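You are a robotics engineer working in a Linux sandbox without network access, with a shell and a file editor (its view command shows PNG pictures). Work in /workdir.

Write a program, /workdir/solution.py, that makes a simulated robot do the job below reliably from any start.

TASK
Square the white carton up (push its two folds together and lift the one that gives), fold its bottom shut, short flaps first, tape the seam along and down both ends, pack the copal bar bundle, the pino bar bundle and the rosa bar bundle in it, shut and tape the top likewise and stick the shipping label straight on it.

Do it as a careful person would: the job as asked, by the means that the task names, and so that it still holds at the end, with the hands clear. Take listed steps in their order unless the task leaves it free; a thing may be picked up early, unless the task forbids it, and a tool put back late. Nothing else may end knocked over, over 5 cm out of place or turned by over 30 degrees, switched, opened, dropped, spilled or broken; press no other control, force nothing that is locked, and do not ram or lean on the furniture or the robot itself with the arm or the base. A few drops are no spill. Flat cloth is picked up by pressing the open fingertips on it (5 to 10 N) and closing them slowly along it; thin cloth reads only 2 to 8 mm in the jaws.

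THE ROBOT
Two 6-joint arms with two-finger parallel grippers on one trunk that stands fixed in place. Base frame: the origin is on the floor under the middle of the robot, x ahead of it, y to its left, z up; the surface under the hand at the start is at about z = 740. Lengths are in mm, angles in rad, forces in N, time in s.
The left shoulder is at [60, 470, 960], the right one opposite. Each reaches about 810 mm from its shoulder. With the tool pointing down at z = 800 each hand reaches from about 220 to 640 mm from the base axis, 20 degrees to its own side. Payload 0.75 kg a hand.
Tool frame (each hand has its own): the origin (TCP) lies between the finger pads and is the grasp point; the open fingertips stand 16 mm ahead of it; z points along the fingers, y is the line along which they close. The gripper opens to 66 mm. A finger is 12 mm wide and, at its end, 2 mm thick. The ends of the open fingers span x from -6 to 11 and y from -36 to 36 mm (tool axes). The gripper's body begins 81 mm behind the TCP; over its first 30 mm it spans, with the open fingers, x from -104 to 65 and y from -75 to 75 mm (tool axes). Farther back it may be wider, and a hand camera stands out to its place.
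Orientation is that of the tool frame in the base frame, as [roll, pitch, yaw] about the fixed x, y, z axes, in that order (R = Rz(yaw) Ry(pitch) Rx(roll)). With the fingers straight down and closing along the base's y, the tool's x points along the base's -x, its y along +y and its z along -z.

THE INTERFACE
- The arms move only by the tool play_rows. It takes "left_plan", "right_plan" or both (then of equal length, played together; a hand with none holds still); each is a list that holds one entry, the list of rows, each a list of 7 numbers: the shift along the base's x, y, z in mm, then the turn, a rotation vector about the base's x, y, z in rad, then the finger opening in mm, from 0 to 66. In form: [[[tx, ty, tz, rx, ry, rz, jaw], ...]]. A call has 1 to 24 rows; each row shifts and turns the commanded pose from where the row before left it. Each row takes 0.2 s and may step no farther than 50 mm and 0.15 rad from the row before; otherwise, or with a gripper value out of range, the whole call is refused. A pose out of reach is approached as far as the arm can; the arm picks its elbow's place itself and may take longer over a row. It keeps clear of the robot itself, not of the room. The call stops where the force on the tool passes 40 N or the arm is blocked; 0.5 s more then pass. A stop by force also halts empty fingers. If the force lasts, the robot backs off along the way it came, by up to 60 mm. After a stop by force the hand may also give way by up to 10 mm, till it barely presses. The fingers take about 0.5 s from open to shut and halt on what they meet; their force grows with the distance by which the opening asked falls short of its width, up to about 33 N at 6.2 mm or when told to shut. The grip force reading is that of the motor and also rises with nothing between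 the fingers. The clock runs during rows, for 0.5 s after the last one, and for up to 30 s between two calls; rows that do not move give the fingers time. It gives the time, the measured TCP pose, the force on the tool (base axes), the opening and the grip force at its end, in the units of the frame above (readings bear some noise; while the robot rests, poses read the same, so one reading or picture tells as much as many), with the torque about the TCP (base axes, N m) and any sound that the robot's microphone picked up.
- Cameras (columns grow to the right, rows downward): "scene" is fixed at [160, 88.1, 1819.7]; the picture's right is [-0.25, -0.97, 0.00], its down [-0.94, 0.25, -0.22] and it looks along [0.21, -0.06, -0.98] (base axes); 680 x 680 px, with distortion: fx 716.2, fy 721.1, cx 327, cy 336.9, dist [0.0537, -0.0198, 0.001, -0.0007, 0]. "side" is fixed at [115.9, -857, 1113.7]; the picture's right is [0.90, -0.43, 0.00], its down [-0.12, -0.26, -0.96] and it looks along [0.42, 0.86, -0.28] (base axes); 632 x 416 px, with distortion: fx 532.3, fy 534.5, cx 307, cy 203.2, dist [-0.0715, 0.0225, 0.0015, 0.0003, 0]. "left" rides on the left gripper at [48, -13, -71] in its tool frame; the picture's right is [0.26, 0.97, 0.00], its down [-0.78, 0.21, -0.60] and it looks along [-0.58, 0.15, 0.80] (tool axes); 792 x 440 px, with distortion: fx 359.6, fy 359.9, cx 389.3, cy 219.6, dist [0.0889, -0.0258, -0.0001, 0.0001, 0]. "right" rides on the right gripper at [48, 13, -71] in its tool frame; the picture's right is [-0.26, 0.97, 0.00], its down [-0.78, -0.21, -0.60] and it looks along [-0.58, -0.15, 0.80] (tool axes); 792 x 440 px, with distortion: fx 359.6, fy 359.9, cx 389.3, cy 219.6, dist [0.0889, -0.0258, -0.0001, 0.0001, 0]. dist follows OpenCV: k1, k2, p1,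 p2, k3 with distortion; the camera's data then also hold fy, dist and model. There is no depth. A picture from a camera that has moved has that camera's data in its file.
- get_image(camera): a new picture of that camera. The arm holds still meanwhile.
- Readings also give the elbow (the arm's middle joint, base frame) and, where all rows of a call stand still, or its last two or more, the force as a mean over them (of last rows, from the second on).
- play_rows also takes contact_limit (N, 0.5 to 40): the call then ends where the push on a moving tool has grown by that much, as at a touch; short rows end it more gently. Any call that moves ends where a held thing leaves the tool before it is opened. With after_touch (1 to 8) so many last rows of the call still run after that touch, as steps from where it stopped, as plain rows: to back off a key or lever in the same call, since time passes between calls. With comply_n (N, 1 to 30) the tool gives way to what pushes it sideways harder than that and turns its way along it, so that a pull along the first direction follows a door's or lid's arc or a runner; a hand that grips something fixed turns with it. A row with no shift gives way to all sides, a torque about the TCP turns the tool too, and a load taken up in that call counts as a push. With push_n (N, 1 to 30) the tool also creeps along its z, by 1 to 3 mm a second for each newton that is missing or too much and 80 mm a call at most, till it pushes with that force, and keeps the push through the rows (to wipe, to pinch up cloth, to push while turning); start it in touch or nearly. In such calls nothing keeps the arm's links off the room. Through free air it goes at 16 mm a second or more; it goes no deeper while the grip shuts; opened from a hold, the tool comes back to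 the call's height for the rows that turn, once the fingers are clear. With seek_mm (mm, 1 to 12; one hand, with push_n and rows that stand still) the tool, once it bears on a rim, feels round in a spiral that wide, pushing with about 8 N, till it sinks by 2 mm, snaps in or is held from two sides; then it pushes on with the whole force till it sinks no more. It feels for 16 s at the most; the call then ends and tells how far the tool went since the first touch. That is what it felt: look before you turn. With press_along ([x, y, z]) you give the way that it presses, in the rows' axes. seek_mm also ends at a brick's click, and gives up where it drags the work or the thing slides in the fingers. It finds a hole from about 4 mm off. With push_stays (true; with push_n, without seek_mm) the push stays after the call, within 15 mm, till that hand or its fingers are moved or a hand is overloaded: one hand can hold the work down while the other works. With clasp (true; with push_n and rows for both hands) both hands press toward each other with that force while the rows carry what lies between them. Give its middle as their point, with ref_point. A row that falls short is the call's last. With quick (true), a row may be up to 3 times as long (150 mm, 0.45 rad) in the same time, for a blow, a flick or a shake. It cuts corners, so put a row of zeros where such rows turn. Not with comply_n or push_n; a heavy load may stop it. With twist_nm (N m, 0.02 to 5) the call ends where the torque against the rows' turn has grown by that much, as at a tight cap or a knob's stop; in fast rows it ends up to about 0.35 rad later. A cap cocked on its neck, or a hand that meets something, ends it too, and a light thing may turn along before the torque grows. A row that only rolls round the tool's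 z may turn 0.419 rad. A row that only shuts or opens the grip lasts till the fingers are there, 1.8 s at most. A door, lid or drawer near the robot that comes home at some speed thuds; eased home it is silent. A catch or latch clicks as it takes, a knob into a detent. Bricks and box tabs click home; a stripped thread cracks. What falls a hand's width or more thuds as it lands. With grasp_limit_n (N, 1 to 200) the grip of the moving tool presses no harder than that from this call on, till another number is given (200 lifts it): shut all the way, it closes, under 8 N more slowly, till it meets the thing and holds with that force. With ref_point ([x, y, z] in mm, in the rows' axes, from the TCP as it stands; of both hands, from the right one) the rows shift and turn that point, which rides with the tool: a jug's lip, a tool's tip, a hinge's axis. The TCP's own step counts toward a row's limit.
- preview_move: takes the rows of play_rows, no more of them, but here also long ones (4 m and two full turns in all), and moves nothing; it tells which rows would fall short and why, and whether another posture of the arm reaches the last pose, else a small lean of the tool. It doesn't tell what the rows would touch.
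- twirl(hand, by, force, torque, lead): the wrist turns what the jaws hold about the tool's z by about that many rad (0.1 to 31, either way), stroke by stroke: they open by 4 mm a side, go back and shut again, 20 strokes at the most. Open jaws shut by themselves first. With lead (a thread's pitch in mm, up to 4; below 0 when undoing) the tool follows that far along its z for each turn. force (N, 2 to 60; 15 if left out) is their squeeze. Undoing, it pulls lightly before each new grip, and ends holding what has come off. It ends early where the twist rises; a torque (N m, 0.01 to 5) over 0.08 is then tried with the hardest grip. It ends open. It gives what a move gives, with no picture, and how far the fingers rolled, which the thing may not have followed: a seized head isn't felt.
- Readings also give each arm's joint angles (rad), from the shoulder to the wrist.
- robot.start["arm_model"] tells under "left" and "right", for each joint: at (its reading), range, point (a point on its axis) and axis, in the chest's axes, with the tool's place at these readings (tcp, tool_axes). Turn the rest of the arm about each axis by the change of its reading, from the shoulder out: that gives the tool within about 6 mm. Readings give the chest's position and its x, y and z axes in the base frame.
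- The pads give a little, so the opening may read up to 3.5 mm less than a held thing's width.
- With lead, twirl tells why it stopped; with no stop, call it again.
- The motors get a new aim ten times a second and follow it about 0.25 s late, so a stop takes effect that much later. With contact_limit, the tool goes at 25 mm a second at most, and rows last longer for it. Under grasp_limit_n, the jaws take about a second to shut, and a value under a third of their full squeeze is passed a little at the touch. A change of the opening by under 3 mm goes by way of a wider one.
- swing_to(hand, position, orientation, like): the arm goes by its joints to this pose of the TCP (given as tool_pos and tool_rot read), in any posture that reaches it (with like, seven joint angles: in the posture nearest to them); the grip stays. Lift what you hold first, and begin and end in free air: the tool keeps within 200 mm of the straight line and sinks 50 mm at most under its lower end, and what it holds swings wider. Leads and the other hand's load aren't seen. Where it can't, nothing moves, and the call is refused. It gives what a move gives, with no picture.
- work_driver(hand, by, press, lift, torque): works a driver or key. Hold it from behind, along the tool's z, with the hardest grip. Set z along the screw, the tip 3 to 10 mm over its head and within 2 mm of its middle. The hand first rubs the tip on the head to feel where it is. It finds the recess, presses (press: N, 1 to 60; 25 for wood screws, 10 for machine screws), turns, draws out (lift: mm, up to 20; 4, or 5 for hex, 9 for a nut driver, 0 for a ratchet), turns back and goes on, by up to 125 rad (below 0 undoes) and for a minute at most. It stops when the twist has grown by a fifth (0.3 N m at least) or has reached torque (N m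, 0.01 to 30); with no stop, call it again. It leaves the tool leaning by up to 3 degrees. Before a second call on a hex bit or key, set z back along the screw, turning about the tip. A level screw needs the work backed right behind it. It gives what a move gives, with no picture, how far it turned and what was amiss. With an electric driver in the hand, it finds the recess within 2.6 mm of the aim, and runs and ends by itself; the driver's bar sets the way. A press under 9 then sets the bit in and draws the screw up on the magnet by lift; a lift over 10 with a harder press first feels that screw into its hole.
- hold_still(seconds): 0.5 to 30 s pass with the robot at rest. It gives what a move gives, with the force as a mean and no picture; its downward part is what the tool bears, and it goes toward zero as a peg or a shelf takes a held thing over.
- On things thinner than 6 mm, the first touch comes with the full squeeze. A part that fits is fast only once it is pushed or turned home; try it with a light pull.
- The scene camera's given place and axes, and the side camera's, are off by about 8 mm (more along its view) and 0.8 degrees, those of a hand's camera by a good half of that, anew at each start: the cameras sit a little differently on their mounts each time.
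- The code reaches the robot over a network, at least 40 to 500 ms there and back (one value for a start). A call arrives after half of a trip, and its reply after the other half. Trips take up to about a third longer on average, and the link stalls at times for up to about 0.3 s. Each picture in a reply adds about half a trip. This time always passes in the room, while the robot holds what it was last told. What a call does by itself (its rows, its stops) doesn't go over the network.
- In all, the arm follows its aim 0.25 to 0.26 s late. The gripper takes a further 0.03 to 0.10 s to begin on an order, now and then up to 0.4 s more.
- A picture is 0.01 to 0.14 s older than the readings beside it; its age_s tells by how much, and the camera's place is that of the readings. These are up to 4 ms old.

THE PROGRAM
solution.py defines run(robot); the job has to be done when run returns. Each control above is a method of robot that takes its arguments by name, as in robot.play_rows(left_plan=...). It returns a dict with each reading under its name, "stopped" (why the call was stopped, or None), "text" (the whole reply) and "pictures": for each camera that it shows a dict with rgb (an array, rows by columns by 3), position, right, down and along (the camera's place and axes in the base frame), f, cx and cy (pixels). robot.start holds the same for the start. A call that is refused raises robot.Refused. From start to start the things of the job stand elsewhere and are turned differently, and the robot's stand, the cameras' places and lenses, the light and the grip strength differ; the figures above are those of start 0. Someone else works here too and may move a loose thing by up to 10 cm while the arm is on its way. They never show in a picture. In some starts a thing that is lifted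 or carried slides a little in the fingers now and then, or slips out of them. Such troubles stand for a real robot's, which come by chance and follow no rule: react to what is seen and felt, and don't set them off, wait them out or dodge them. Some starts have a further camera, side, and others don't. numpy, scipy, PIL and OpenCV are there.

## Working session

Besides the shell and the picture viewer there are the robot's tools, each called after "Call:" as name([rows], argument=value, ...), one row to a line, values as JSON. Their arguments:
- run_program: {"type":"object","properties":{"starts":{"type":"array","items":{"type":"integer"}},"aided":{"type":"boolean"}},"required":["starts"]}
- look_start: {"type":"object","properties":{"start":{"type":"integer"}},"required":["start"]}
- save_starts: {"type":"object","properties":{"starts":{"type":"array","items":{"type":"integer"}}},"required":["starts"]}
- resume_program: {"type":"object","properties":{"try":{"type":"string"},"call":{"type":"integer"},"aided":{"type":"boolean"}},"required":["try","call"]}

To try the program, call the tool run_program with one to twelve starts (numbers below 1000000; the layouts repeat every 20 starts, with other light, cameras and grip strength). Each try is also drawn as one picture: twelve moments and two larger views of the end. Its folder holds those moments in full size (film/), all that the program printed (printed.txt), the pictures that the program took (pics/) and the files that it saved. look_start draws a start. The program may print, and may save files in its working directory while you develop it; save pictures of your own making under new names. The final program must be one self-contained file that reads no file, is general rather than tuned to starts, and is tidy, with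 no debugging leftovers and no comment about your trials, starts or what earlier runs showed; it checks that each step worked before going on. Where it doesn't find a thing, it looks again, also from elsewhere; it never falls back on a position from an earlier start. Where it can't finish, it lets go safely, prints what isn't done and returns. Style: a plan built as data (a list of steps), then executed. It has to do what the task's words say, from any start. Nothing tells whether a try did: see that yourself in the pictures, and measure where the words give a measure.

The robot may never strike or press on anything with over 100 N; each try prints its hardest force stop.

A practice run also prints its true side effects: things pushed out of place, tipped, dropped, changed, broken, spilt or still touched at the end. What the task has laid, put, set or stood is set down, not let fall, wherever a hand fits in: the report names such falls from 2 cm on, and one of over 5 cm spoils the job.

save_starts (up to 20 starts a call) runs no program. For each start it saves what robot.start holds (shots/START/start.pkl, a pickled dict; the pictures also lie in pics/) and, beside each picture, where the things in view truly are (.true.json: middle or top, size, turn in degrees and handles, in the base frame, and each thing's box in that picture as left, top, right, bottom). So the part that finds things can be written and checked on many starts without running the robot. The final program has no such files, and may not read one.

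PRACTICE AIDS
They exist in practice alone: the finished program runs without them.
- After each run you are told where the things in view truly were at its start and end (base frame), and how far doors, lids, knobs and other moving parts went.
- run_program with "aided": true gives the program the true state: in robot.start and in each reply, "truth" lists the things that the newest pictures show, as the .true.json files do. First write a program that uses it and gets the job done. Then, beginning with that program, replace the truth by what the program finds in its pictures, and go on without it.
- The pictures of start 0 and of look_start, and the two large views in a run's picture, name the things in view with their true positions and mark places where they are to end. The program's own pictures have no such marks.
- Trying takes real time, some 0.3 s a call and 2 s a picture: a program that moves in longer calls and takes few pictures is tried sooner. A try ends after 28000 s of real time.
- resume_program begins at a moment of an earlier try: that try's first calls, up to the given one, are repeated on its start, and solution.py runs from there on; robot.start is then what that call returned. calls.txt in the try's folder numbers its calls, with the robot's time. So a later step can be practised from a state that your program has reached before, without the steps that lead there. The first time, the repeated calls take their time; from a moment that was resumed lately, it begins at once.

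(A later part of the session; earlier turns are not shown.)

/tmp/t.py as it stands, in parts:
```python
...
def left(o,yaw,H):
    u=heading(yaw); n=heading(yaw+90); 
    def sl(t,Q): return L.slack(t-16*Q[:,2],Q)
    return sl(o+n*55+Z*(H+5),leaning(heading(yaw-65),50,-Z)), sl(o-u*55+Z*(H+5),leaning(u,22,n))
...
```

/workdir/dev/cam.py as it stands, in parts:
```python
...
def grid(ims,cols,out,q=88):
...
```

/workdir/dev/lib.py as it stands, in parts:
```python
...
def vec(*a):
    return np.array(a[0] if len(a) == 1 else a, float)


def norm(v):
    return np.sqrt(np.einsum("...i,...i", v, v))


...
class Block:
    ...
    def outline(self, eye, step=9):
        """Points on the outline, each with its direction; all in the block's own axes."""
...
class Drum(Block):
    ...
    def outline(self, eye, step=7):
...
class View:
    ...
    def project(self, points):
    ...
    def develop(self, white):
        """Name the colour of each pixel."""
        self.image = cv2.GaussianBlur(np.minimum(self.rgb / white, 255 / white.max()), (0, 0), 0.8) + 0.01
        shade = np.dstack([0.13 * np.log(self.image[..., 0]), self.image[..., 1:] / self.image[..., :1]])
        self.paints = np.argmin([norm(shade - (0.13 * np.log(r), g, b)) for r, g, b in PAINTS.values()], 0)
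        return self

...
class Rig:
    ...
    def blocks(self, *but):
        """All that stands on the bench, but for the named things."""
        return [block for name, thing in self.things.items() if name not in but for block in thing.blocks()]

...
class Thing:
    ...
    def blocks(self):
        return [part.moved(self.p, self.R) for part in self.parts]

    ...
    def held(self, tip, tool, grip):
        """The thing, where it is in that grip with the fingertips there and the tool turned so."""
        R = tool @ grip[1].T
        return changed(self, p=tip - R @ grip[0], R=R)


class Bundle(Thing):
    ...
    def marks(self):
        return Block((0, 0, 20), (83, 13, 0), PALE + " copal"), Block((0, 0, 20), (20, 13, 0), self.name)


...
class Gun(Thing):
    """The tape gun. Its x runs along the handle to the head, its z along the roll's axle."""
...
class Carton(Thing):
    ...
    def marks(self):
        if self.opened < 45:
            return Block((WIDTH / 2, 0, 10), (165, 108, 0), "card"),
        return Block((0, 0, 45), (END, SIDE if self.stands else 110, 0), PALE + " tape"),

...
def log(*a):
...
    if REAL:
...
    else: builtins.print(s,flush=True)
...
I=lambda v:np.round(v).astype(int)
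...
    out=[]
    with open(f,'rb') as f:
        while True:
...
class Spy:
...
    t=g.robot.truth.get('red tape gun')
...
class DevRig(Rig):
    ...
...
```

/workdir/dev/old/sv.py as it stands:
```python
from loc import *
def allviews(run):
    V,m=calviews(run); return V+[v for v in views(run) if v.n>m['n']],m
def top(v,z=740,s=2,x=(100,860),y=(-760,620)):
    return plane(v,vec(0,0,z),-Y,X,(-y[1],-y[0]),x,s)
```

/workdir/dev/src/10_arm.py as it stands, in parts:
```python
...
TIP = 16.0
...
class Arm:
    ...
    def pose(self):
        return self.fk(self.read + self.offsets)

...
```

```bash
cd /workdir/dev; cat harness.py show.py mk.py; ls ../runs/060_start44 ../runs/060_start44/pics | head -150 | tr '\n' ' '
```

```text
# ================================================================ DEV HARNESS
import os, pickle, time, builtins, glob, traceback, io
np.set_printoptions(suppress=True,precision=1,linewidth=220)
T0=time.time(); REAL=os.getcwd().startswith('/workdir/runs'); cv2.setNumThreads(1)
def log(*a):
    s=' '.join(' '.join(map(str,a)).split()).replace('[ ','[').replace(', ',',')
    if REAL:
        with open('out.txt','a') as f: builtins.print(s,file=f)
    else: builtins.print(s,flush=True)
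print=lambda *a:log('!!',*a)
I=lambda v:np.round(v).astype(int)
class Pk(pickle.Pickler):
    def persistent_id(s,o):
        if isinstance(o,type) and o.__module__==Rig.__module__ and globals().get(o.__name__) is o: return o.__name__
class Un(pickle.Unpickler):
    def persistent_load(s,k): return globals()[k]
def dump(o,f,mode='ab'):
    if REAL or mode=='wb':
        with open(f,mode) as f: Pk(f).dump(o)
def loads(f):
    out=[]
    with open(f,'rb') as f:
        while True:
            try: out.append(Un(f).load())
            except (EOFError,pickle.UnpicklingError): return out
View.__getstate__=lambda s:{k:v for k,v in vars(s).items() if k not in('rgb','image','paints','arm_depth')}
class Spy:
    def __init__(s,robot): s.r=robot; s.start=robot.start; s.Refused=robot.Refused; s.n=0; s.pics=0; s.truth={}; s.time=0; s.note(s.start)
    def note(s,r):
        s.time=r.get('time',s.time)
        for t in r.get('truth',[]): s.truth[t['name'].replace('white carton ','')]=dict(t,n=s.n)
    def __getattr__(s,k):
        def f(**a):
            r=getattr(s.r,k)(**a); s.n+=1; s.note(r); s.reply=r; return r
        return f
NAMES=dict(gun='red tape gun',feeder='label feeder',leaflet='leaflet',label='shipping label',**{n:n+' bar bundle' for n in BUNDLES})
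def true_carton(T,fresh=0):
    n=max(t['n'] for k,t in T.items() if 'wall' in k or 'flap' in k); F={k:t for k,t in T.items() if t['n']>=n-fresh}; c=Carton('carton')
    c.opened=max((T[k] for k in('left wall','right wall') if k in T),key=lambda t:t['n'])['now']
    c.flaps=vec([[T.get(f'{s} {e} flap',{}).get('now',0) for s in('front','right','back','left')] for e in('bottom','top')])
    names=['white carton','right wall','back wall','left wall']+[f'{s} {e} flap' for e in('bottom','top') for s in('front','right','back','left')]
    m,p=map(vec,zip(*[(b.p,F[k]['centre']) for k,b in zip(names,c.parts) if k in F])); c.R=Rotation.align_vectors(p-p.mean(0),m-m.mean(0))[0].as_matrix(); c.p=p.mean(0)-c.R@m.mean(0); return c
def true_thing(T,name,shift=None):
    if 'white carton' not in T: return None
    if name=='carton': th=true_carton(T)
    else:
        t=T.get(NAMES[name])
        if not t: return None
        th=dict(gun=Gun,feeder=Feeder,leaflet=Leaflet,label=Label).get(name,Bundle)(name)
        th=th.placed(*(t['handles'][0] if name=='gun' else t['centre'])[:2],t['yaw']+90*(name!='gun')); th.tilt=t['tilt']
        if name in BUNDLES or name=='label': th.p[2]=t['centre'][2]-12.5*(name!='label')
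    if shift: th=changed(th,p=shift[1]@th.p+shift[0],R=shift[1]@th.R)
    return th
def cstr(c): return f"{I(c.place)} k{np.degrees(np.arcsin(np.clip(c.R[2,1],-1,1))):.0f} z{c.p[2]-740:.0f} o{c.opened:.0f} f{I(c.folds)}" if c.opened>8 else str(I(c.place))
def error_of(a,t):
    e=np.r_[(a.foot-t.foot)[:2],a.p[2]-t.p[2],wrap(a.yaw-t.yaw,180)]
    return np.r_[e,a.opened-t.opened,a.folds-t.folds] if a.name=='carton' and t.opened>8 else e
def gun_truth(g):
    t=g.robot.truth.get('red tape gun')
    if not t or not g.shift: return
    R=g.right; Q=R.pose[1]; h,c=[(g.shift[1]@vec(x)+g.shift[0]-R.tip)@Q for x in(t['handles'][0],t['centre'])]
    d=c-h; G=leaning(X,np.degrees(np.arctan2(d[2],d[0])),Z); return vec(94.3,16,2)-G@c,G
gstr=lambda h:f'{I(h[0])}/{np.degrees(np.arcsin(h[1][0,2])):.1f}' if h else '-'
class DevRig(Rig):
    shift=None
    def __getstate__(s): return {k:v for k,v in vars(s).items() if k not in('robot','album')}
    def true(s,name): return true_thing(s.robot.truth,name,s.shift)
    def call(s,control,**a):
        n=s.robot.n
        try: Rig.call(s,control,**a)
        finally:
            if s.robot.n>n and REAL:
                r=s.robot.reply; h=str(r.get('heard') or '')
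                if h: log('  heard',f'#{s.robot.n}',{k:h.count(k) for k in('rip','snap','thud','click','crack') if k in h} or h)
                if r['stopped']: s.say(control)
                dump(dict(n=s.robot.n,time=r['time'],control=control,args=a,truth=s.robot.truth,arms=s.arms,heard=h,text=r['text'] if r['stopped'] else '',torque=[r[x.name+'_ft_torque'] for x in s.arms]),'log.pkl')
    def look(s,c):
        v=Rig.look(s,c); v.n=s.robot.n; dump(dict(view=v,truth=s.robot.truth,things=s.things,shift=s.shift),'views.pkl'); return v
    def feel_down(s):
        h=Rig.feel_down(s)
        if REAL: log('  floors',{a.name[0]:round(float(v),1) for a,v in h.items()})
        return h
    def say(s,tag,*x):
        log(f"#{s.robot.n} {tag}",*[f"| {a.name[0]} {I(a.tip)} F{I(a.force)} w{a.width:.0f}" for a in s.arms],*x)
_locate,_grip_on,_attempt,_choose,_support=locate,grip_on,attempt,choose,support; SUP=[]
def support(*a,**k):
    r=_support(*a,**k); SUP.append(int(10*r)); return r
def locate(g,name,views=None,free=None):
    old=g.things[name]; SUP.clear()
    try: out=_locate(g,name,views,free)
    except Trouble:
        t=g.true(name); log(f'  LOST {name} #{g.robot.n}',SUP[:12],t and (cstr(t) if name=='carton' else (I(t.p),round(t.yaw),t.tilt)))
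        if not(HELP and t): raise
        g.note(changed(old,**vars(t))); return g.glance(*g.arms)
    a,t=g.things[name],g.true(name); s=f'  see {name} #{g.robot.n} {cstr(a) if name=="carton" else I(a.place)} s{SUP[:5]} moved{I(error_of(a,old)[[0,1,3]])}'
    if t:
        e=error_of(a,t); bad=np.abs(e[:4]).max()>6 or np.abs(e).max()>9; s+=f' err{I(e)}'+' BAD'*int(bad)
        if bad and HELP: g.note(changed(a,**vars(t)))
    log(s); return out
def grip_on(g,arm,name,grip,*a):
    SUP.clear(); r=_grip_on(g,arm,name,grip,*a); t=None
    if name=='gun': t=gun_truth(g)
    elif g.true(name): t=changed(g.things[name].held(arm.tip,arm.pose[1],grip),p=g.true(name).p).grip(arm.tip,arm.pose[1])
    s=f'  grip {name} #{g.robot.n} meant{gstr(grip)} seen{gstr(r)} true{gstr(t)} s{SUP} w{arm.width}'
    if name=='gun' and t:
        e=(Gun.roller-r[0])@r[1]@t[1].T-(Gun.roller-t[0]) if r else vec(99); s+=f' roller err{I(e)}'
        if HELP and norm(e)>8: r=t; s+=' BAD'
    log(s); return r
def why(f):
    global margins
    W=[]; old=margins
    def spy(ways,blocks=(),touched=(),cargo=None):
        names=[a.name[0]+k for a in ways for k in('.reach','.jump')]+[f'{a.name[0]}.{k}' for a in ways for k in['bench','stand']+[f'b{I(b.p)}' for b in blocks]+[f't{I(b.p)}' for b in touched]]+['arms']
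        for k,m in zip(names,old(ways,blocks,touched,cargo)):
            i=np.unravel_index(m.argmin(),m.shape); x=''
            if 'reach' in k:
                a=[a for a in ways if a.name[0]==k[0]][0]; p,R,_=poses(a,ways[a],999); q=a.ik(p[i[0]],R[i[0]])-a.offsets; j=np.minimum(q-JOINT_MIN,JOINT_MAX-q); x=f'q{j.argmin()+1}={q[j.argmin()]:.1f}' if abs(300*j.min()-m.min())<.01 else ''
            W.append((m.min(),f'{k}{[int(j) for j in i]}{x}')); yield m
    margins=spy
    try: m=f()
    finally: margins=old
    return f'm{m:.0f} '+(min(W)[1] if min(W)[0]<=m else 'thing')*int(m<10)
def variant(s,rig,*a):
    o,m=best(s.margin(rig,*a),s.options)
    if m<TALK: log('  plan',s.purpose,o,why(lambda:least(s.rooms(rig,*a,*o),-np.inf)))
    if m<-3 and REAL: raise Trouble('there is no room to '+s.purpose)
    return o
Motion.variant=variant; TALK=4
def choose(what,margin,options):
    t=time.time(); o,m=best(margin,options)
    if what=='move the hands':
        if m<TALK: log('  travel',[getattr(x,'name',x) for x in o],why(lambda:margin(o,0)),[f.name for f in traceback.extract_stack()[-5:-3]])
    else: log('  choose',what.split()[0],o if o is None else I(o),f'm{m:.0f} {time.time()-t:.0f}s')
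    if m<-3 and REAL or o is None: raise Trouble('there is no room to '+what)
    return o
def attempt(g,title,action,*args):
    i=next((i for i,s in enumerate(PLAN) if s.title==title),None); sp=g.robot
    if i is not None and REAL:
        dump(dict(i=i,n=sp.n,time=sp.time,truth=sp.truth,rig=g),'marks.pkl'); t=g.true('carton')
        log(f'={i} {action.__name__} #{sp.n} {sp.time:.0f}s',cstr(t) if t and cstr(t)!=getattr(g,'said','') else ''); g.said=t and cstr(t)
    ok=_attempt(g,title,action,*args)
    if action is survey and ok and g.true('carton'):
        a,b=map(vec,zip(*[(t.foot,g.true(k).foot) for k,t in g.things.items() if g.true(k) and norm(t.foot-g.true(k).foot)<25])); A,B=a-a.mean(0),b-b.mean(0)
        R=about_z(np.cross(B,A)[:,2].sum()/(B*B).sum()); g.shift=a.mean(0)-R@b.mean(0),R
        log('  survey',f'z{g.origin[2]:.1f} front {g.bench_front}',*[f'{k}{I(e)}' for k,t in g.things.items() if g.true(k) and np.abs(e:=error_of(t,g.true(k))).max()>2.5],'' if 'leaflet' in g.things else 'NO LEAFLET')
    return ok
def report(g):
    c=g.true('carton')
    if c:
        o,u,n=c.axes; log('END',cstr(c),'low',I(c.flaps[1-c.upper]),*[f'{k}{I((t.p-o)@frame(Z,u))}/{wrap(t.yaw-c.yaw,180):.0f}/{t.tilt}' for k in(*BUNDLES,'label') if (t:=g.true(k))])
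    log(f'END #{g.robot.n} {g.robot.time:.0f}s real {time.time()-T0:.0f} cpu {time.process_time():.0f}')
def run(robot):
    sp=Spy(robot); g=DevRig(sp); i=0
    if sp.time>2:
        ms=[m for r,n in RESUME for m in loads(f'/workdir/runs/{r}/marks.pkl') if m['n']==n]
        m=min(ms,key=lambda m:sum(norm(a.read-b.read) for a,b in zip(m['rig'].arms,g.arms))+abs(m['time']-sp.time)/1e4)
        g=m['rig']; g.robot=sp; sp.n=m['n']; sp.truth=m['truth'] if sp.truth else {}; i=m['i']
    try: execute(g,i)
    except Exception as e: log('EXC',repr(e),[f'{f.name}:{f.line[:70]}' for f in traceback.extract_tb(e.__traceback__)[-4:]])
    report(g)
import sys
from cam import *
# show.py run cols scale [filters...]
run=glob.glob(f'/workdir/runs/{sys.argv[1]}*')[0]; cols=int(sys.argv[2]); sc=float(sys.argv[3]); flt=sys.argv[4:]
fs=[f for f in sorted(glob.glob(run+'/pics/*.png')) if '/000_' not in f and (not flt or any(x in f.split('/')[-1] for x in flt))]
if flt and flt[0]=='film': fs=sorted(glob.glob(run+'/film/*.png'))
ims=[]
for f in fs:
    im=cv2.resize(np.array(Image.open(f).convert('RGB')),None,fx=sc,fy=sc,interpolation=cv2.INTER_AREA if sc<1 else cv2.INTER_CUBIC)
    im=(255*(im/255.)**0.8).astype(np.uint8)
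    cv2.putText(im,f.split('/')[-1][:-4],(4,16),0,0.5,(255,255,0),1); ims.append(im)
grid(ims,cols,'/workdir/v/a.jpg'); print(len(ims))
#!/usr/bin/env python3
# mk.py [final] [help] [tries=N] [stop=I] [RUN_start:stepindex ...] [extra.py] -> solution.py and dev/lib.py
import sys,glob,py_compile,os,time,re
os.chdir('/workdir/dev'); a=sys.argv[1:]; R=[]; tail=''
src=''.join(open(f).read() for f in sorted(glob.glob('src/*.py')))
for x in a:
    if ':' in x:
        r,i=x.split(':'); r=r.replace('_','_start') if 'start' not in r else r; d=(glob.glob(f'/workdir/runs/{r}')or glob.glob(f'/workdir/runs/{r}*'))[0]; n=int(i[1:]) if i[0]=='#' else int(re.search(rf'^={i} \S+ #(\d+)',open(d+'/out.txt').read(),re.M)[1]); R.append((os.path.basename(d),n)); print('resume',*R[-1])
    if x.startswith('tries='): tail+=f'TRIES={x[6:]}\n'
    if x.startswith('stop='): tail+=f'del PLAN[{x[5:]}:]\n'
    if x.endswith('.py'): tail+=open(x).read()
lib=src+f'RESUME={R!r}; HELP={"help" in a}\n'+open('harness.py').read()
open('lib.py','w').write(lib); py_compile.compile('lib.py',doraise=True)
if a: open('../solution.py','w').write(src if 'final' in a else lib+tail)
print(time.strftime('%d %H:%M'))
../runs/060_start44: calls.txt film film.png log.pkl marks.pkl out.txt pics printed.txt solution.py views.pkl  ../runs/060_start44/pics: 000_left.json 000_left.png 000_right.json 000_right.png 000_scene.json 000_scene.png 000_side.json 000_side.png 006_left.json 006_left.png 007_right.json 007_right.png 011_left.json 011_left.png 012_right.json 012_right.png 018_left.json 018_left.png 019_right.json 019_right.png 025_left.json 025_left.png 026_right.json 026_right.png 030_left.json 030_left.png 031_right.json 031_right.png 035_left.json 035_left.png 036_right.json 036_right.png 040_scene.json 040_scene.png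 041_side.json 041_side.png 042_left.json 042_left.png 044_right.json 044_right.png 047_scene.json 047_scene.png 048_side.json 048_side.png 052_scene.json 052_scene.png 053_side.json 053_side.png 054_left.json 054_left.png 061_scene.json 061_scene.png 062_side.json 062_side.png 063_left.json 063_left.png 069_scene.json 069_scene.png 070_side.json 070_side.png 071_left.json 071_left.png 073_scene.json 073_scene.png 074_side.json 074_side.png 077_scene.json 077_scene.png 078_side.json 078_side.png 079_left.json 079_left.png 086_scene.json 086_scene.png 087_side.json 087_side.png 088_left.json 088_left.png 094_scene.json 094_scene.png 095_side.json 095_side.png 096_left.json 096_left.png 099_scene.json 099_scene.png 100_side.json 100_side.png 101_left.json 101_left.png 102_right.json 102_right.png 122_scene.json 122_scene.png 123_side.json 123_side.png 124_left.json 124_left.png 125_right.json 125_right.png 130_scene.json 130_scene.png 131_side.json 131_side.png 132_right.json 132_right.png 140_scene.json 140_scene.png 141_side.json 141_side.png 142_left.json 142_left.png 143_right.json 143_right.png 146_scene.json 146_scene.png 147_side.json 147_side.png 148_right.json 148_right.png 156_scene.json 156_scene.png 157_side.json 157_side.png 158_left.json 158_left.png 159_right.json 159_right.png 171_scene.json 171_scene.png 172_side.json 172_side.png 173_left.json 173_left.png 174_right.json 174_right.png 184_scene.json 
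```

```bash
cd /workdir/dev; cat src/20_cam.py | sed -n 1,110p; cat sv.py; cat src/05_shapes.py
```

```text
# ---------------------------------------------------------------- cameras

PAINTS = {   # red, green over red and blue over red, where white card is (1, 1, 1)
    "card": (0.8, 1, 1), "bench": (0.52, 0.81, 0.65), "wrap": (0.68, 0.915, 0.85),
    "copal": (0.78, 1.08, 1.13), "pino": (0.8, 0.95, 1.035), "rosa": (0.83, 0.9, 0.945),
    "slate": (0.3, 1.07, 1.17), "black": (0.2, 1, 1.02), "red": (0.6, 0.4, 0.36),
    "tape": (0.55, 0.65, 0.33), "green": (0.5, 1.35, 1.15), "blue": (0.55, 1.2, 1.55),
    "floor": (0.24, 0.89, 0.74)}


class View:
    """A picture, the place from which it was taken and how the arms then stood."""

    def __init__(self, name, picture, arms, origin):
        self.name = name
        self.arm = next((arm for arm in arms if arm.name == name), None)
        self.postures = {arm: (arm.read, arm.width) for arm in arms}
        self.rgb = np.ascontiguousarray(picture["rgb"], np.uint8)
        self.K = vec([picture["f"], 0, picture["cx"]],
                     [0, picture.get("fy", picture["f"]), picture["cy"]], [0, 0, 1])
        self.dist = vec(picture.get("dist", [0] * 5))
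        self.p = origin + picture["position"]
        self.R = frame(picture["along"], picture["right"])
        self.mount = self.p, self.R
        if self.arm:
            self.read = self.arm.read
            p, R = self.arm.fk(self.read)
            self.mount = R.T @ (self.p - p), R.T @ self.R

    def correct(self, error):
        """Apply the camera's mounting error and its arm's joint offsets."""
        self.p, self.R = self.mount[0] + error[:3], spin(error[3:]) @ self.mount[1]
        if self.arm:
            p, R = self.arm.fk(self.read + self.arm.offsets)
            self.p, self.R = p + R @ self.p, R @ self.R
        return self

    def bearings(self, pixels):
        n = cv2.undistortPoints(vec(pixels).reshape(-1, 1, 2), self.K, self.dist)[:, 0]
        return unit(np.c_[n, np.ones(len(n))])

    def project(self, points):
        c = (points - self.p) @ self.R
        depth = np.maximum(c[..., 2], 1e-3)
        x, y = c[..., 0] / depth, c[..., 1] / depth
        k1, k2, p1, p2, k3 = self.dist
        r2 = np.minimum(x * x + y * y, 2.5)
        s = 1 + r2 * (k1 + r2 * (k2 + r2 * k3)) + 2 * np.clip(p1 * y + p2 * x, -0.1, 0.1)
        return np.stack([x * s + p2 * r2, y * s + p1 * r2], -1) * self.K.diagonal()[:2] + self.K[:2, 2]

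    def develop(self, white):
        """Name the colour of each pixel."""
        self.image = cv2.GaussianBlur(np.minimum(self.rgb / white, 255 / white.max()), (0, 0), 0.8) + 0.01
        shade = np.dstack([0.13 * np.log(self.image[..., 0]), self.image[..., 1:] / self.image[..., :1]])
        self.paints = np.argmin([norm(shade - (0.13 * np.log(r), g, b)) for r, g, b in PAINTS.values()], 0)
        return self

    def arm_depth(self):
        """How far off an arm is in the way, for each square of 8 pixels."""
        rows, columns = np.mgrid[4:self.rgb.shape[0] + 4:8, 4:self.rgb.shape[1] + 4:8]
        rays = self.bearings(np.dstack([columns, rows])) @ self.R.T
        body = np.concatenate([whole_arm(arm, *posture) for arm, posture in self.postures.items()])
        offset, radius = body[:, :3] - self.p, body[:, 3] + 0.012 * norm(body[:, :3] - self.p)
        along = rays @ offset.T
        hit = (along > 0) & (norm(offset) > radius + 8) & (norm(offset) ** 2 - along**2 < radius**2)
        return np.where(hit, along, np.inf).min(1).reshape(rows.shape)

    def pixels(self, points):
        return np.clip(self.project(points), 0, vec(self.rgb.shape[1::-1]) - 1).T[::-1]

    def colours(self, points):
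        pixels = self.pixels(points)
        return vec([ndimage.map_coordinates(self.image[..., k], pixels, order=1) for k in range(3)]).T

    def painted(self, points, paints):
        """Whether the picture shows each point in one of the named colours."""
        row, column = np.rint(self.pixels(points)).astype(int)
        return np.isin(list(PAINTS), paints.split())[self.paints[row, column]].T

    def shows(self, points, screens=()):
        """Whether each point is in the picture, with neither the robot nor a screen before it."""
        row, column = self.pixels(points).astype(int)
        height, width, _ = self.rgb.shape
        depth, rays = norm(points - self.p), unit(points - self.p)
        seen = ((row > 3) & (row < height - 4) & (column > 3) & (column < width - 4)).T
        seen &= (rays @ self.R[:, 2] > 0.5) & (self.arm_depth[row // 8, column // 8].T > depth)
        for block in (STAND, *screens):
            seen[seen] = block.depth(self.p, rays[seen]) > depth[seen]
        return seen


def features(view):
    grey = cv2.cvtColor(view.rgb, cv2.COLOR_RGB2GRAY)
    grey = cv2.resize(grey, None, fx=2, fy=2, interpolation=cv2.INTER_CUBIC)
    keys, looks = cv2.SIFT_create(1500, contrastThreshold=0.015).detectAndCompute(grey, None)
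    if len(keys) < 20:
        return None
    pixels = vec([k.pt for k in keys]) / 2 - 0.375
    return view.bearings(pixels), np.sqrt(looks / looks.sum(1, keepdims=True))


def shared_rays(a, b):
    """Bearings of the features that two pictures have in common."""
    score = a[1] @ b[1].T
    best = score.argmax(1)
    second, first = np.partition(score, -2, axis=1)[:, -2:].T
    keep = (1 - first < 0.56 * (1 - second)) & (score.argmax(0)[best] == np.arange(len(best)))
    ra, rb = a[0][keep], b[0][best[keep]]
    if len(ra) < 15:
# offline survey of runs 058/059 -> surveys/NN.pkl
import lib; from lib import *
from PIL import Image; import sys
def oldviews(d):
    rec=loads(d+'/views.pkl'); fs=sorted(glob.glob(d+'/pics/*.png'),key=lambda f:int(os.path.basename(f).split('_')[0]))[-len(rec):]; V=[]; m=pickle.load(open(d+'/mark_cal.pkl','rb'))
    g=DevRig.__new__(DevRig); g.left,g.right=g.arms=Arm('left',1),Arm('right',-1)
    for a,b in zip(g.arms,m['arms']): a.__dict__.update(b)
    g.__dict__.update(m['rig'],origin=np.zeros(3),unsure=set(),things={},whites={})
    for r,f in zip(rec,fs):
        v=View.__new__(View); v.__dict__.update(r); v.rgb=np.array(Image.open(f).convert('RGB')); v.arm=getattr(g,v.name,None); v.postures={a:(r['arms'][a.name]['read'],r['arms'][a.name]['width']) for a in g.arms}
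        if v.n<=m['n']:
            v.mount=v.p,v.R
            if v.arm: v.read=r['arms'][v.name]['read']; p,R=v.arm.fk(v.read); v.mount=R.T@(v.p-p),R.T@v.R
            v.correct(g.camera_errors[v.name])
        V.append(v)
    return g,V
def f(s):
    g,V=oldviews(f'/workdir/runs/05{8+s//30}_start{s}'); g.robot=Spy.__new__(Spy); g.robot.truth=V[-1].truth; g.album=[v for v in V[:-4] if s%2==0 or v.name!='side']; it=iter(V[-4:]); g.look=lambda c:next(it)
    if s%2: g.camera_errors.pop('side',0)
    lib.overview=lambda *a:[v.develop(g.whites[v.name]) for v in V[-2:]]; O=[]; lib.log=lambda *a:O.extend(a); t=time.time(); SUP.clear()
    lib.attempt(g,'x',survey); del g.look; dump(g,f'surveys/{s}.pkl','wb'); log(s,*O,SUP,f'{time.time()-t:.0f}s')
if __name__=='__main__':
    from multiprocessing import Pool
    os.makedirs('surveys',exist_ok=True); Pool(2).map(f,[int(a) for a in sys.argv[1:]] or range(20,40),1)
class Block:
    """A cuboid: its middle, its half sizes, the colours that it shows and its axes."""

    def __init__(self, p, half, paints="", R=np.eye(3)):
        self.p, self.half, self.paints, self.R = vec(p), vec(half), paints, R

    def moved(self, p, R):
        return type(self)(p + R @ self.p, self.half, self.paints, R @ self.R)

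    def excess(self, local):
        return np.abs(local) - self.half

    def distance(self, points):
        d = self.excess((points - self.p) @ self.R)
        return norm(np.maximum(d, 0)) + np.minimum(largest(d), 0)

    def points(self, step=1000):
        """A grid of points that fills the block; at the least, its corners."""
        lines = [np.linspace(-h, h, int(2 * h / step) + 2) if h > 2 else 0 for h in self.half]
        return self.p + np.stack(np.meshgrid(*lines), -1).reshape(-1, 3) @ self.R.T

    def depth(self, eye, rays):
        """How far each ray from the eye goes till it meets the block."""
        start, rays = (eye - self.p) @ self.R, rays @ self.R + 1e-9
        a, b = (-self.half - start) / rays, (self.half - start) / rays
        near, far = largest(np.minimum(a, b)), -largest(-np.maximum(a, b))
        return np.where((near < far) & (near > 0), near, np.inf)

    def outline(self, eye, step=9):
        """Points on the outline, each with its direction; all in the block's own axes."""
        found = []
        for i, j, k in (0, 1, 2), (1, 2, 0), (2, 0, 1):
            for a, b in itertools.product((1, -1), repeat=2):
                if (a * eye[j] > self.half[j]) != (b * eye[k] > self.half[k]):
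                    for t in spaced(self.half[i], step):
                        row = [0] * 6
                        row[i], row[j], row[k], row[3 + i] = t, a * self.half[j], b * self.half[k], 1
                        found.append(row)
        return found


class Drum(Block):
    """A cylinder about its z axis."""

    def excess(self, local):
        return np.stack([norm(local[..., :2]), np.abs(local[..., 2])], -1) - self.half[1:]

    def outline(self, eye, step=7):
        found, (radius, half) = [], self.half[1:]
        for side in 1, -1:
            for out in map(heading, spaced(180, np.degrees(step / radius))):
                if (out @ eye > radius) != (side * eye[2] > half):
                    found.append([*(out * radius + Z * side * half), -out[1], out[0], 0])
            out = heading(yaw_of(eye) + side * np.degrees(np.arccos(min(radius / norm(eye[:2]), 1))))
            if norm(eye[:2]) > radius:
                found += [[*(out * radius + Z * t), *Z] for t in spaced(half, step)]
        return found


def spaced(half, step):
    return np.linspace(-half, half, int(2 * half / step) + 2)[1:-1]
```

```bash
cd /workdir/dev; cat > vw.py <<'E'
#!/usr/bin/env python3
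# vw.py RUN_start n0 n1 [size] [thing] [o=overlay believed|t=true] [r=radius]  -> v/a.jpg ; crops about the thing
import os; os.environ['OMP_NUM_THREADS']='1'
import lib; from lib import *
from PIL import Image; import sys, cam
def rundir(r): return glob.glob('/workdir/runs/'+(r.replace('_','_start') if 'start' not in r else r)+'*')[0] if not os.path.isdir('/workdir/runs/'+r.replace('_','_start')) else '/workdir/runs/'+r.replace('_','_start')
def views(r,n0=0,n1=9999):
    d=rundir(r); rec=loads(d+'/views.pkl'); fs=[f for f in sorted(glob.glob(d+'/pics/*.png'),key=lambda f:int(os.path.basename(f).split('_')[0]))][-len(rec):]
    g=loads(d+'/marks.pkl')[-1]['rig']; out=[]
    for x,f in zip(rec,fs):
        v=x['view']
        if n0<=v.n<=n1:
            assert v.name in f,(v.name,f)
            v.rgb=np.array(Image.open(f).convert('RGB')); v.truth,v.things,v.shift,v.file=x['truth'],x['things'],x['shift'],f
            v.true=lambda name,v=v:true_thing(v.truth,name,v.shift)
            out.append(v.develop(g.whites[v.name]))
    return out
def crop(v,p,r=170,size=400,things=(),pts=(),tag=''):
    c=v.project(vec(p)); k=size/(2*r*v.K[0,0]/norm(p-v.p)); M=vec([k,0,size/2-k*c[0]],[0,k,size/2-k*c[1]])
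    im=cv2.warpAffine(v.rgb,M,(size,size),flags=cv2.INTER_CUBIC); f=lambda P:np.rint(v.project(P)@M[:,:2].T+M[:,2]).astype(int)
    for th,col in zip(things,((0,255,0),(255,0,255))):
        for b in th.blocks():
            o=vec(b.outline((v.p-b.p)@b.R))
            for q in f(b.p+o[:,:3]@b.R.T) if len(o) else (): cv2.circle(im,tuple(map(int,q)),0,col,-1)
    for P,col in pts: cv2.circle(im,tuple(map(int,f(vec(P)))),2,col,-1)
    cv2.putText(im,f'{tag} {v.n} {v.name}',(4,14),0,0.45,(255,255,0),1); return im
def sheet(ims,cols=4): cam.grid(ims,cols,'/workdir/v/a.jpg')
if __name__=='__main__':
    a=sys.argv[1:]; opt=dict(x.split('=') for x in a if '=' in x); a=[x for x in a if '=' not in x]; ims=[]; name=opt.get('n','carton')
    for r,n0,n1 in zip(a[::3],a[1::3],a[2::3]):
        for v in views(r,int(n0),int(n1)):
            if v.name in opt.get('c',v.name):
                t=v.true(name) or v.things[name]
                ims.append(crop(v,t.p+Z*float(opt.get('z',30)),float(opt.get('r',170)),int(opt.get('s',380)),[dict(t=t,b=v.things[name])[k] for k in opt.get('o','')],tag=r))
    sheet(ims,int(opt.get('cols',4)))
E
chmod +x vw.py; ./mk.py; ./vw.py 060_44 192 196 060_45 208 212 060_46 186 190
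```

```text
23 03:09
```

View /workdir/v/a.jpg

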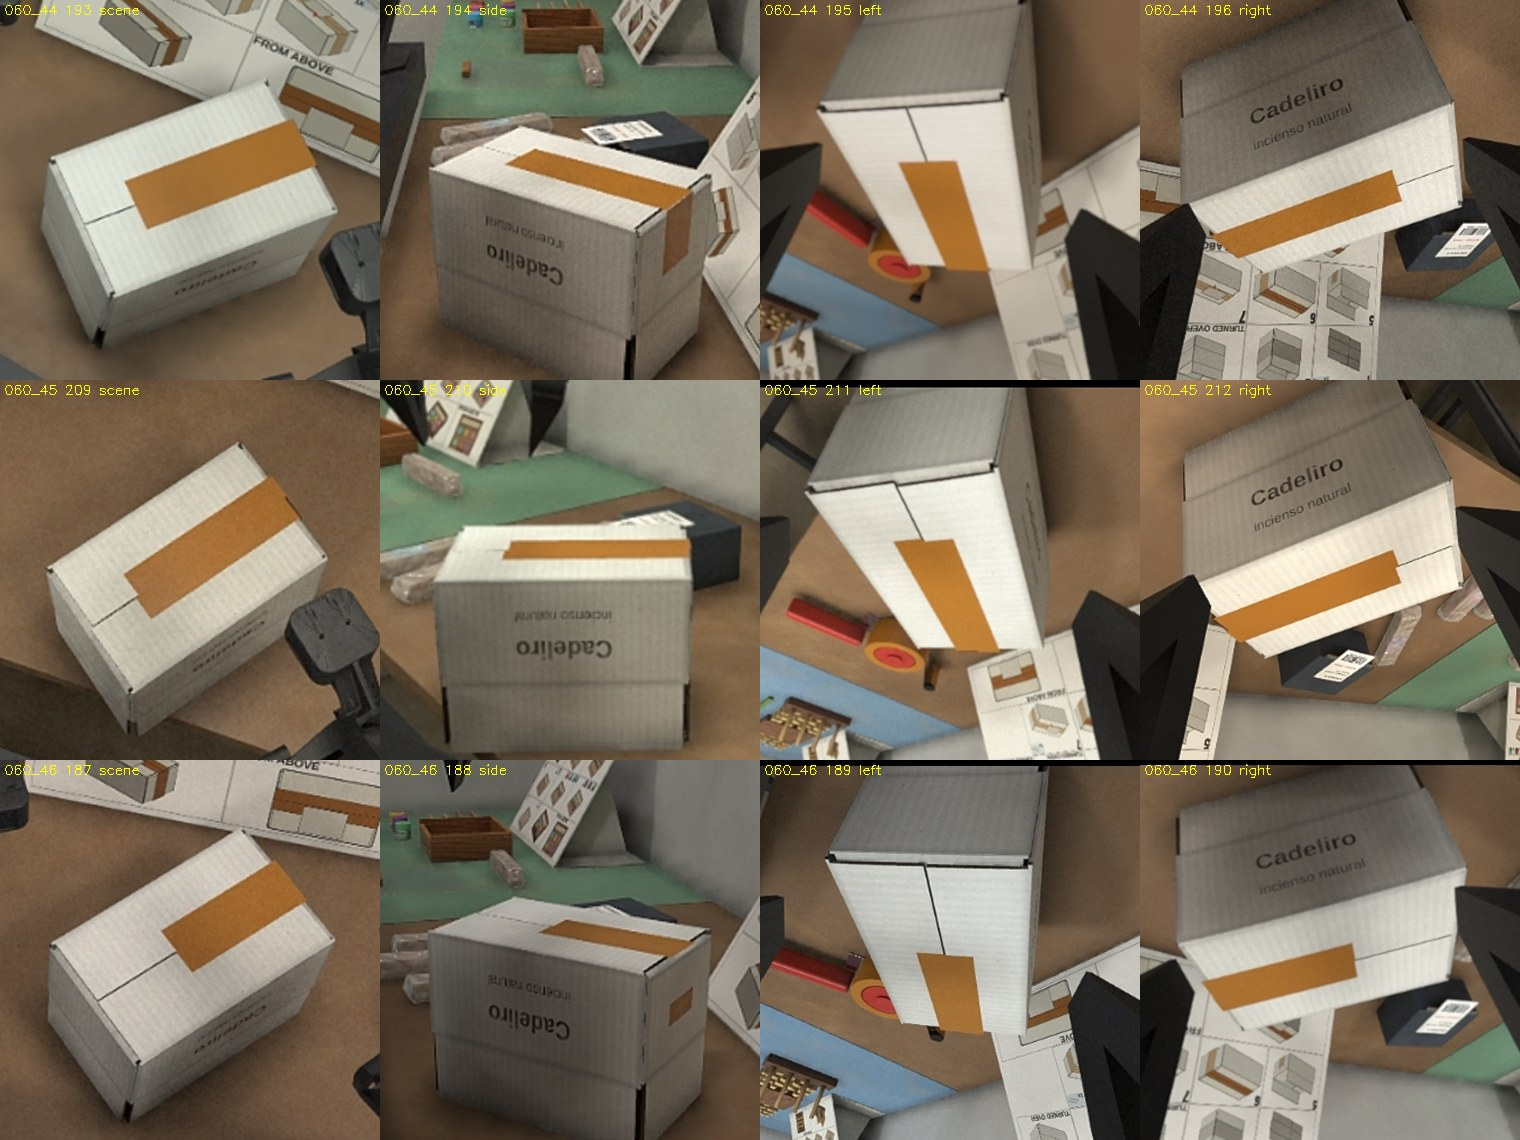

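```bash
cd /workdir/dev; cat > gl.py <<'E'
# gl.py RUN_start n0 n1 : gun's true pose in the box frame per call
from vw import *
def show(r,n0,n1):
    d=rundir(r); g=loads(d+'/marks.pkl')[-1]['rig']
    for e in loads(d+'/log.pkl'):
        if n0<=e['n']<=n1:
            g.left,g.right=g.arms=e['arms']; g.robot=Spy.__new__(Spy); g.robot.truth=e['truth']; c=g.true('carton'); foot,u,n=c.axes; h=gun_truth(g); R=g.right
            G=Gun('gun').held(R.tip,R.pose[1],h); F=vec(-u,n,Z); o=foot+Z*(c.rim+2); t=e['truth']['red tape gun']
            goal=Gun('gun').held(R.goal[0]+TIP*R.goal[1][:,2],R.goal[1],h)
            log(e['n'],f"{e['time']:.0f}s",'age',e['n']-t['n'],'hold',gstr(h),'roller',I(F@(G.p+G.R@G.roller-o)),'lean',f"{np.degrees(np.arcsin(G.R[:,0]@u)):.0f}",'goal',I(F@(goal.p+goal.R@G.roller-o)),'F',I(F@R.force),'push',I(F@R.push),'w',R.width,'| L',I(F@(g.left.tip-o)),I(F@g.left.force),cstr(c),e['heard'].count('rip'),'snap'*('snap' in e['heard']))
a=sys.argv[1:]
for r,n0,n1 in zip(a[::3],a[1::3],a[2::3]): show(r,int(n0),int(n1))
E
python3 gl.py 060_44 165 183 060_45 180 196 060_46 160 175; cat src/10_arm.py | sed -n 55,97p
```

```text
165 310s age 0 hold [44 -1 -23]/49.6 roller [-461 -156 -80] lean 35 goal [-459 -154 -82] F [1 1 -7] push [0 0 0] w 22.0 | L [36 -3 7] [-4 1 9] [376 -149 -41] k-90 z114 o90 f[88 90 88 91] 0
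166 312s age 0 hold [44 0 -22]/49.5 roller [-400 -191 -15] lean 35 goal [-398 -189 -15] F [-3 2 -3] push [0 0 0] w 21.7 | L [36 -2 7] [-4 2 9] [376 -149 -41] k-90 z114 o90 f[88 90 88 91] 0
167 316s age 0 hold [46 -5 -17]/49.4 roller [-149 8 37] lean 5 goal [-151 10 37] F [2 -4 -6] push [0 0 0] w 21.7 | L [36 -3 7] [-4 1 8] [375 -148 -41] k-90 z114 o90 f[88 90 88 91] 0
168 317s age 0 hold [47 -5 -17]/49.8 roller [-148 10 38] lean 5 goal [-151 11 38] F [2 -4 -6] push [0 0 0] w 21.7 | L [36 -3 7] [-3 1 11] [375 -148 -41] k-90 z114 o90 f[88 90 89 91] 0
169 318s age 0 hold [47 -5 -16]/49.7 roller [-149 11 38] lean 5 goal [-151 12 37] F [2 -3 -6] push [0 0 0] w 21.7 | L [36 -3 6] [-4 1 10] [375 -148 -42] k-90 z114 o90 f[89 90 89 91] 0
174 325s age 0 hold [48 -6 -17]/49.2 roller [-102 6 20] lean -24 goal [-55 0 12] F [0 1 -7] push [3 0 -6] w 21.7 | L [36 -3 5] [-1 2 11] [374 -147 -41] k-90 z114 o90 f[90 90 90 91] 2
175 328s age 0 hold [47 -5 -17]/49.1 roller [-49 0 13] lean -13 goal [-54 -1 11] F [-2 5 4] push [3 0 -6] w 21.7 | L [36 -3 5] [-1 2 11] [374 -147 -41] k-90 z114 o90 f[90 90 90 91] 1
176 330s age 0 hold [47 -5 -17]/49.1 roller [-49 -1 13] lean -13 goal [-54 -2 11] F [-4 4 4] push [3 0 -6] w 21.7 | L [34 -9 37] [0 0 -2] [374 -147 -41] k-90 z114 o90 f[90 90 90 91] 0
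177 332s age 0 hold [47 -5 -17]/49.1 roller [-48 -2 13] lean -13 goal [-54 -2 11] F [-3 3 2] push [3 0 -6] w 21.7 | L [24 46 8] [-1 0 17] [375 -146 -41] k-90 z114 o90 f[90 90 90 91] 0
178 338s age 0 hold [43 -4 -20]/49.1 roller [120 -25 2] lean 47 goal [109 -20 -32] F [-4 -4 -5] push [-7 1 -2] w 21.7 | L [23 45 8] [2 0 17] [376 -145 -41] k-90 z114 o90 f[90 90 90 91] 2
179 342s age 0 hold [44 -3 -20]/45.3 roller [124 -22 -10] lean 55 goal [126 -35 -31] F [11 2 13] push [-7 0 -2] w 21.7 | L [35 39 7] [1 1 17] [391 -148 -38] k-89 z113 o90 f[90 90 90 91] 0
180 344s age 0 hold [45 -5 -19]/44.6 roller [123 -20 -1] lean 22 goal [126 -37 -36] F [6 2 18] push [-4 0 0] w 21.7 | L [35 38 7] [1 0 16] [392 -147 -38] k-89 z113 o90 f[90 90 90 91] 0
181 346s age 0 hold [46 -4 -19]/47.7 roller [192 -31 54] lean 5 goal [191 -30 56] F [-2 -4 -7] push [0 0 0] w 21.7 | L [35 37 7] [0 0 17] [392 -147 -38] k-90 z113 o90 f[90 90 90 91] 0 snap
182 349s age 0 hold [46 -4 -19]/47.3 roller [192 -23 55] lean 5 goal [191 -22 57] F [-1 -3 -6] push [0 0 0] w 21.7 | L [97 123 99] [-4 -1 0] [387 -153 -38] k-90 z114 o90 f[90 90 90 91] 0
183 354s age 0 hold [43 -1 -22]/49.1 roller [-430 -166 -10] lean 41 goal [-441 -181 -27] F [3 -1 -5] push [0 0 0] w 21.7 | L [98 123 99] [-4 0 -1] [387 -153 -38] k-90 z114 o90 f[90 90 90 91] 0
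180 369s age 0 hold [48 1 -19]/49.1 roller [-152 9 63] lean -35 goal [-145 13 39] F [3 -4 -6] push [0 0 0] w 21.8 | L [39 -2 6] [-3 0 10] [364 -151 -40] k-89 z115 o88 f[90 90 90 91] 0
181 374s age 0 hold [49 1 -17]/49.2 roller [-141 16 41] lean 5 goal [-144 14 39] F [2 -5 -6] push [0 0 0] w 21.8 | L [39 -2 6] [-3 1 10] [364 -151 -40] k-89 z115 o88 f[90 90 90 91] 0
182 376s age 0 hold [49 0 -17]/49.6 roller [-142 17 42] lean 5 goal [-145 15 40] F [3 -4 -5] push [0 0 0] w 21.8 | L [39 -2 6] [-3 0 11] [364 -151 -40] k-89 z115 o88 f[90 90 90 91] 0
183 377s age 0 hold [49 1 -17]/49.5 roller [-142 18 42] lean 5 goal [-144 15 40] F [2 -2 -5] push [0 0 0] w 21.8 | L [39 -2 6] [-5 0 13] [364 -151 -40] k-89 z115 o88 f[90 90 90 91] 0
188 385s age 0 hold [47 -1 -16]/49.3 roller [-95 11 20] lean -24 goal [-50 1 8] F [-3 3 -5] push [3 0 -6] w 21.8 | L [38 -1 6] [-3 1 13] [362 -150 -39] k-90 z114 o88 f[90 90 90 91] 2
189 388s age 0 hold [47 1 -17]/49.6 roller [-40 4 12] lean -13 goal [-48 1 8] F [-4 4 4] push [3 0 -6] w 21.8 | L [38 -1 6] [-3 0 13] [362 -150 -39] k-90 z114 o88 f[90 90 90 91] 2
190 390s age 0 hold [47 0 -17]/49.6 roller [-40 4 12] lean -13 goal [-49 1 8] F [-3 4 2] push [3 0 -6] w 21.8 | L [38 -5 33] [0 0 -2] [362 -150 -39] k-90 z114 o88 f[90 90 90 91] 0
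191 393s age 0 hold [47 1 -17]/49.1 roller [-40 1 12] lean -13 goal [-49 -2 8] F [-2 3 1] push [3 0 -6] w 21.8 | L [27 49 7] [0 -1 17] [363 -149 -39] k-90 z114 o88 f[90 90 90 91] 0
192 399s age 0 hold [47 3 -21]/49.5 roller [124 -27 2] lean 47 goal [112 -23 -37] F [-4 -2 -5] push [-7 1 -2] w 21.8 | L [27 48 7] [1 -1 20] [364 -147 -39] k-90 z114 o88 f[90 90 90 91] 2
193 402s age 0 hold [46 2 -21]/45.2 roller [123 -33 -36] lean 53 goal [124 -35 -35] F [2 0 -2] push [-7 0 -2] w 21.8 | L [34 45 6] [0 1 19] [375 -150 -35] k-89 z113 o88 f[90 90 90 91] 0
194 405s age 0 hold [45 2 -20]/45.0 roller [130 -34 -41] lean 21 goal [127 -35 -42] F [4 4 -3] push [-4 0 0] w 21.8 | L [34 45 6] [0 1 19] [376 -149 -35] k-89 z113 o88 f[90 90 90 91] 0 snap
195 408s age 0 hold [45 2 -20]/45.1 roller [194 -37 54] lean 5 goal [192 -37 52] F [-1 -3 -7] push [0 0 0] w 21.8 | L [34 45 6] [0 1 19] [376 -149 -35] k-89 z113 o88 f[90 90 90 91] 0
196 410s age 0 hold [45 2 -20]/44.6 roller [194 -30 55] lean 5 goal [192 -31 53] F [0 -3 -5] push [0 0 0] w 21.8 | L [93 131 97] [-4 -1 0] [371 -156 -35] k-90 z114 o88 f[90 90 90 91] 0
160 309s age 0 hold [48 -1 -17]/48.2 roller [-142 17 37] lean 5 goal [-147 18 40] F [-2 5 -2] push [0 0 0] w 21.6 | L [36 -3 4] [-3 2 9] [362 -149 -45] k-90 z114 o89 f[88 90 88 91] 0
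161 310s age 0 hold [49 -1 -17]/48.2 roller [-142 17 37] lean 5 goal [-147 18 40] F [-2 4 -2] push [0 0 0] w 21.6 | L [36 -3 3] [-9 0 13] [362 -149 -45] k-90 z114 o89 f[90 90 90 91] 0
162 311s age 0 hold [48 -1 -17]/48.5 roller [-142 17 37] lean 5 goal [-147 19 39] F [-3 4 -2] push [0 0 0] w 21.6 | L [36 -3 3] [-9 0 14] [362 -148 -45] k-90 z114 o89 f[90 90 90 91] 0
167 318s age 0 hold [46 -2 -17]/46.2 roller [-97 10 19] lean -23 goal [-51 -1 10] F [-2 1 -4] push [3 0 -6] w 21.9 | L [36 -3 2] [-7 0 13] [362 -148 -45] k-90 z114 o90 f[90 90 90 91] 1
168 322s age 0 hold [47 -1 -17]/45.6 roller [-43 -3 13] lean -12 goal [-50 -3 12] F [-2 4 4] push [3 0 -6] w 21.6 | L [35 -3 2] [-6 1 12] [362 -148 -45] k-90 z114 o90 f[90 90 90 91] 2 snap
169 323s age 0 hold [47 -1 -17]/45.7 roller [-42 -4 13] lean -12 goal [-50 -4 12] F [-3 4 4] push [3 0 -6] w 21.6 | L [37 -10 32] [1 0 -1] [363 -146 -45] k-90 z114 o90 f[90 90 90 91] 0
170 326s age 0 hold [47 0 -17]/45.7 roller [-41 -4 13] lean -12 goal [-49 -4 12] F [-2 4 2] push [3 0 -6] w 21.6 | L [29 45 4] [-2 0 16] [363 -146 -45] k-90 z114 o90 f[90 90 90 91] 0
171 331s age 0 hold [48 -2 -17]/45.9 roller [125 -30 4] lean 47 goal [112 -28 -32] F [-4 -3 -5] push [-7 1 -2] w 21.6 | L [29 45 4] [0 0 19] [363 -146 -45] k-90 z114 o90 f[90 90 90 91] 1 snap
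172 335s age 0 hold [47 1 -18]/42.4 roller [116 -39 -38] lean 53 goal [113 -41 -33] F [4 0 -2] push [-7 1 -2] w 22.4 | L [29 45 4] [-1 0 19] [363 -146 -45] k-90 z114 o90 f[90 90 90 91] 0
173 337s age 0 hold [47 2 -18]/42.0 roller [124 -43 -41] lean 21 goal [116 -43 -38] F [6 3 -4] push [-4 1 0] w 22.4 | L [29 45 4] [0 0 20] [364 -145 -45] k-90 z114 o90 f[90 90 90 91] 0
174 340s age 0 hold [47 0 -17]/47.8 roller [185 -33 53] lean 5 goal [179 -33 55] F [-2 -3 -6] push [0 0 0] w 21.9 | L [29 45 4] [-1 0 18] [364 -145 -45] k-90 z114 o90 f[90 90 90 91] 0
175 342s age 0 hold [47 0 -17]/48.3 roller [184 -32 53] lean 5 goal [179 -32 55] F [-1 -2 -6] push [0 0 0] w 21.9 | L [100 115 97] [-5 0 0] [364 -145 -45] k-90 z114 o90 f[90 90 90 91] 0
        M = (about_y(-fore) @ about_z(-pan) @ R).T
        return vec(s * pan, lift, fore - lift, s * np.arctan2(M[2, 1], M[2, 0]),
                   np.arccos(np.clip(M[2, 2], -1, 1)), s * np.arctan2(M[1, 2], -M[0, 2])).T

    def slack(self, p, R):
        """How far a pose lies inside the arm's range, roughly in mm."""
        q = self.ik(p, R) - self.offsets
        stretch = norm(p - HAND * R[..., 2] - self.shoulder)
        return np.minimum(REACH - stretch, 300 * np.minimum(q - JOINT_MIN, JOINT_MAX - q).min(-1))

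    def load(self, q, push):
        """Torque on each joint from the weights and from a push of the fingertips."""
        points, axes, (p, R) = self.chain(q)
        shoulder, elbow, wrist = points[1:4]
        forces = ((2, -7.8 * Z, 0.3 * shoulder + 0.7 * elbow), (3, -7.4 * Z, 0.35 * elbow + 0.65 * wrist),
                  (6, -7.3 * Z, wrist + R @ vec(-10, 0, 95)), (6, -push, p + TIP * R[:, 2]),
                  (6, -self.carried[0] * Z, p + R @ self.carried[1]))
        return sum((np.cross(at - points, force) * axes).sum(1) * (np.arange(6) < joints)
                   for joints, force, at in forces) / 1000

    @property
    def pose(self):
        return self.fk(self.read + self.offsets)

    @property
    def tip(self):
        p, R = self.pose
        return p + TIP * R[:, 2]

    def toward(self, point):
        """The level direction from the shoulder to a point."""
        return heading(yaw_of(point - self.shoulder))

    def aim_for(self, p, R, push):
        """Take on a new goal; give the aim that makes up for the joints' friction and give."""
        q = self.ik(p, R)
        self.lead = np.clip(self.lead + (q - self.ik(*self.goal)) / 0.0015, -1, 1)
        self.goal, self.push = (p, R), push
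        load = self.load(q, push)
        friction = FRICTION + LOAD_FRICTION * np.abs(load)
        return self.fk(q - self.offsets + friction * self.lead - COMPLIANCE * load)
```

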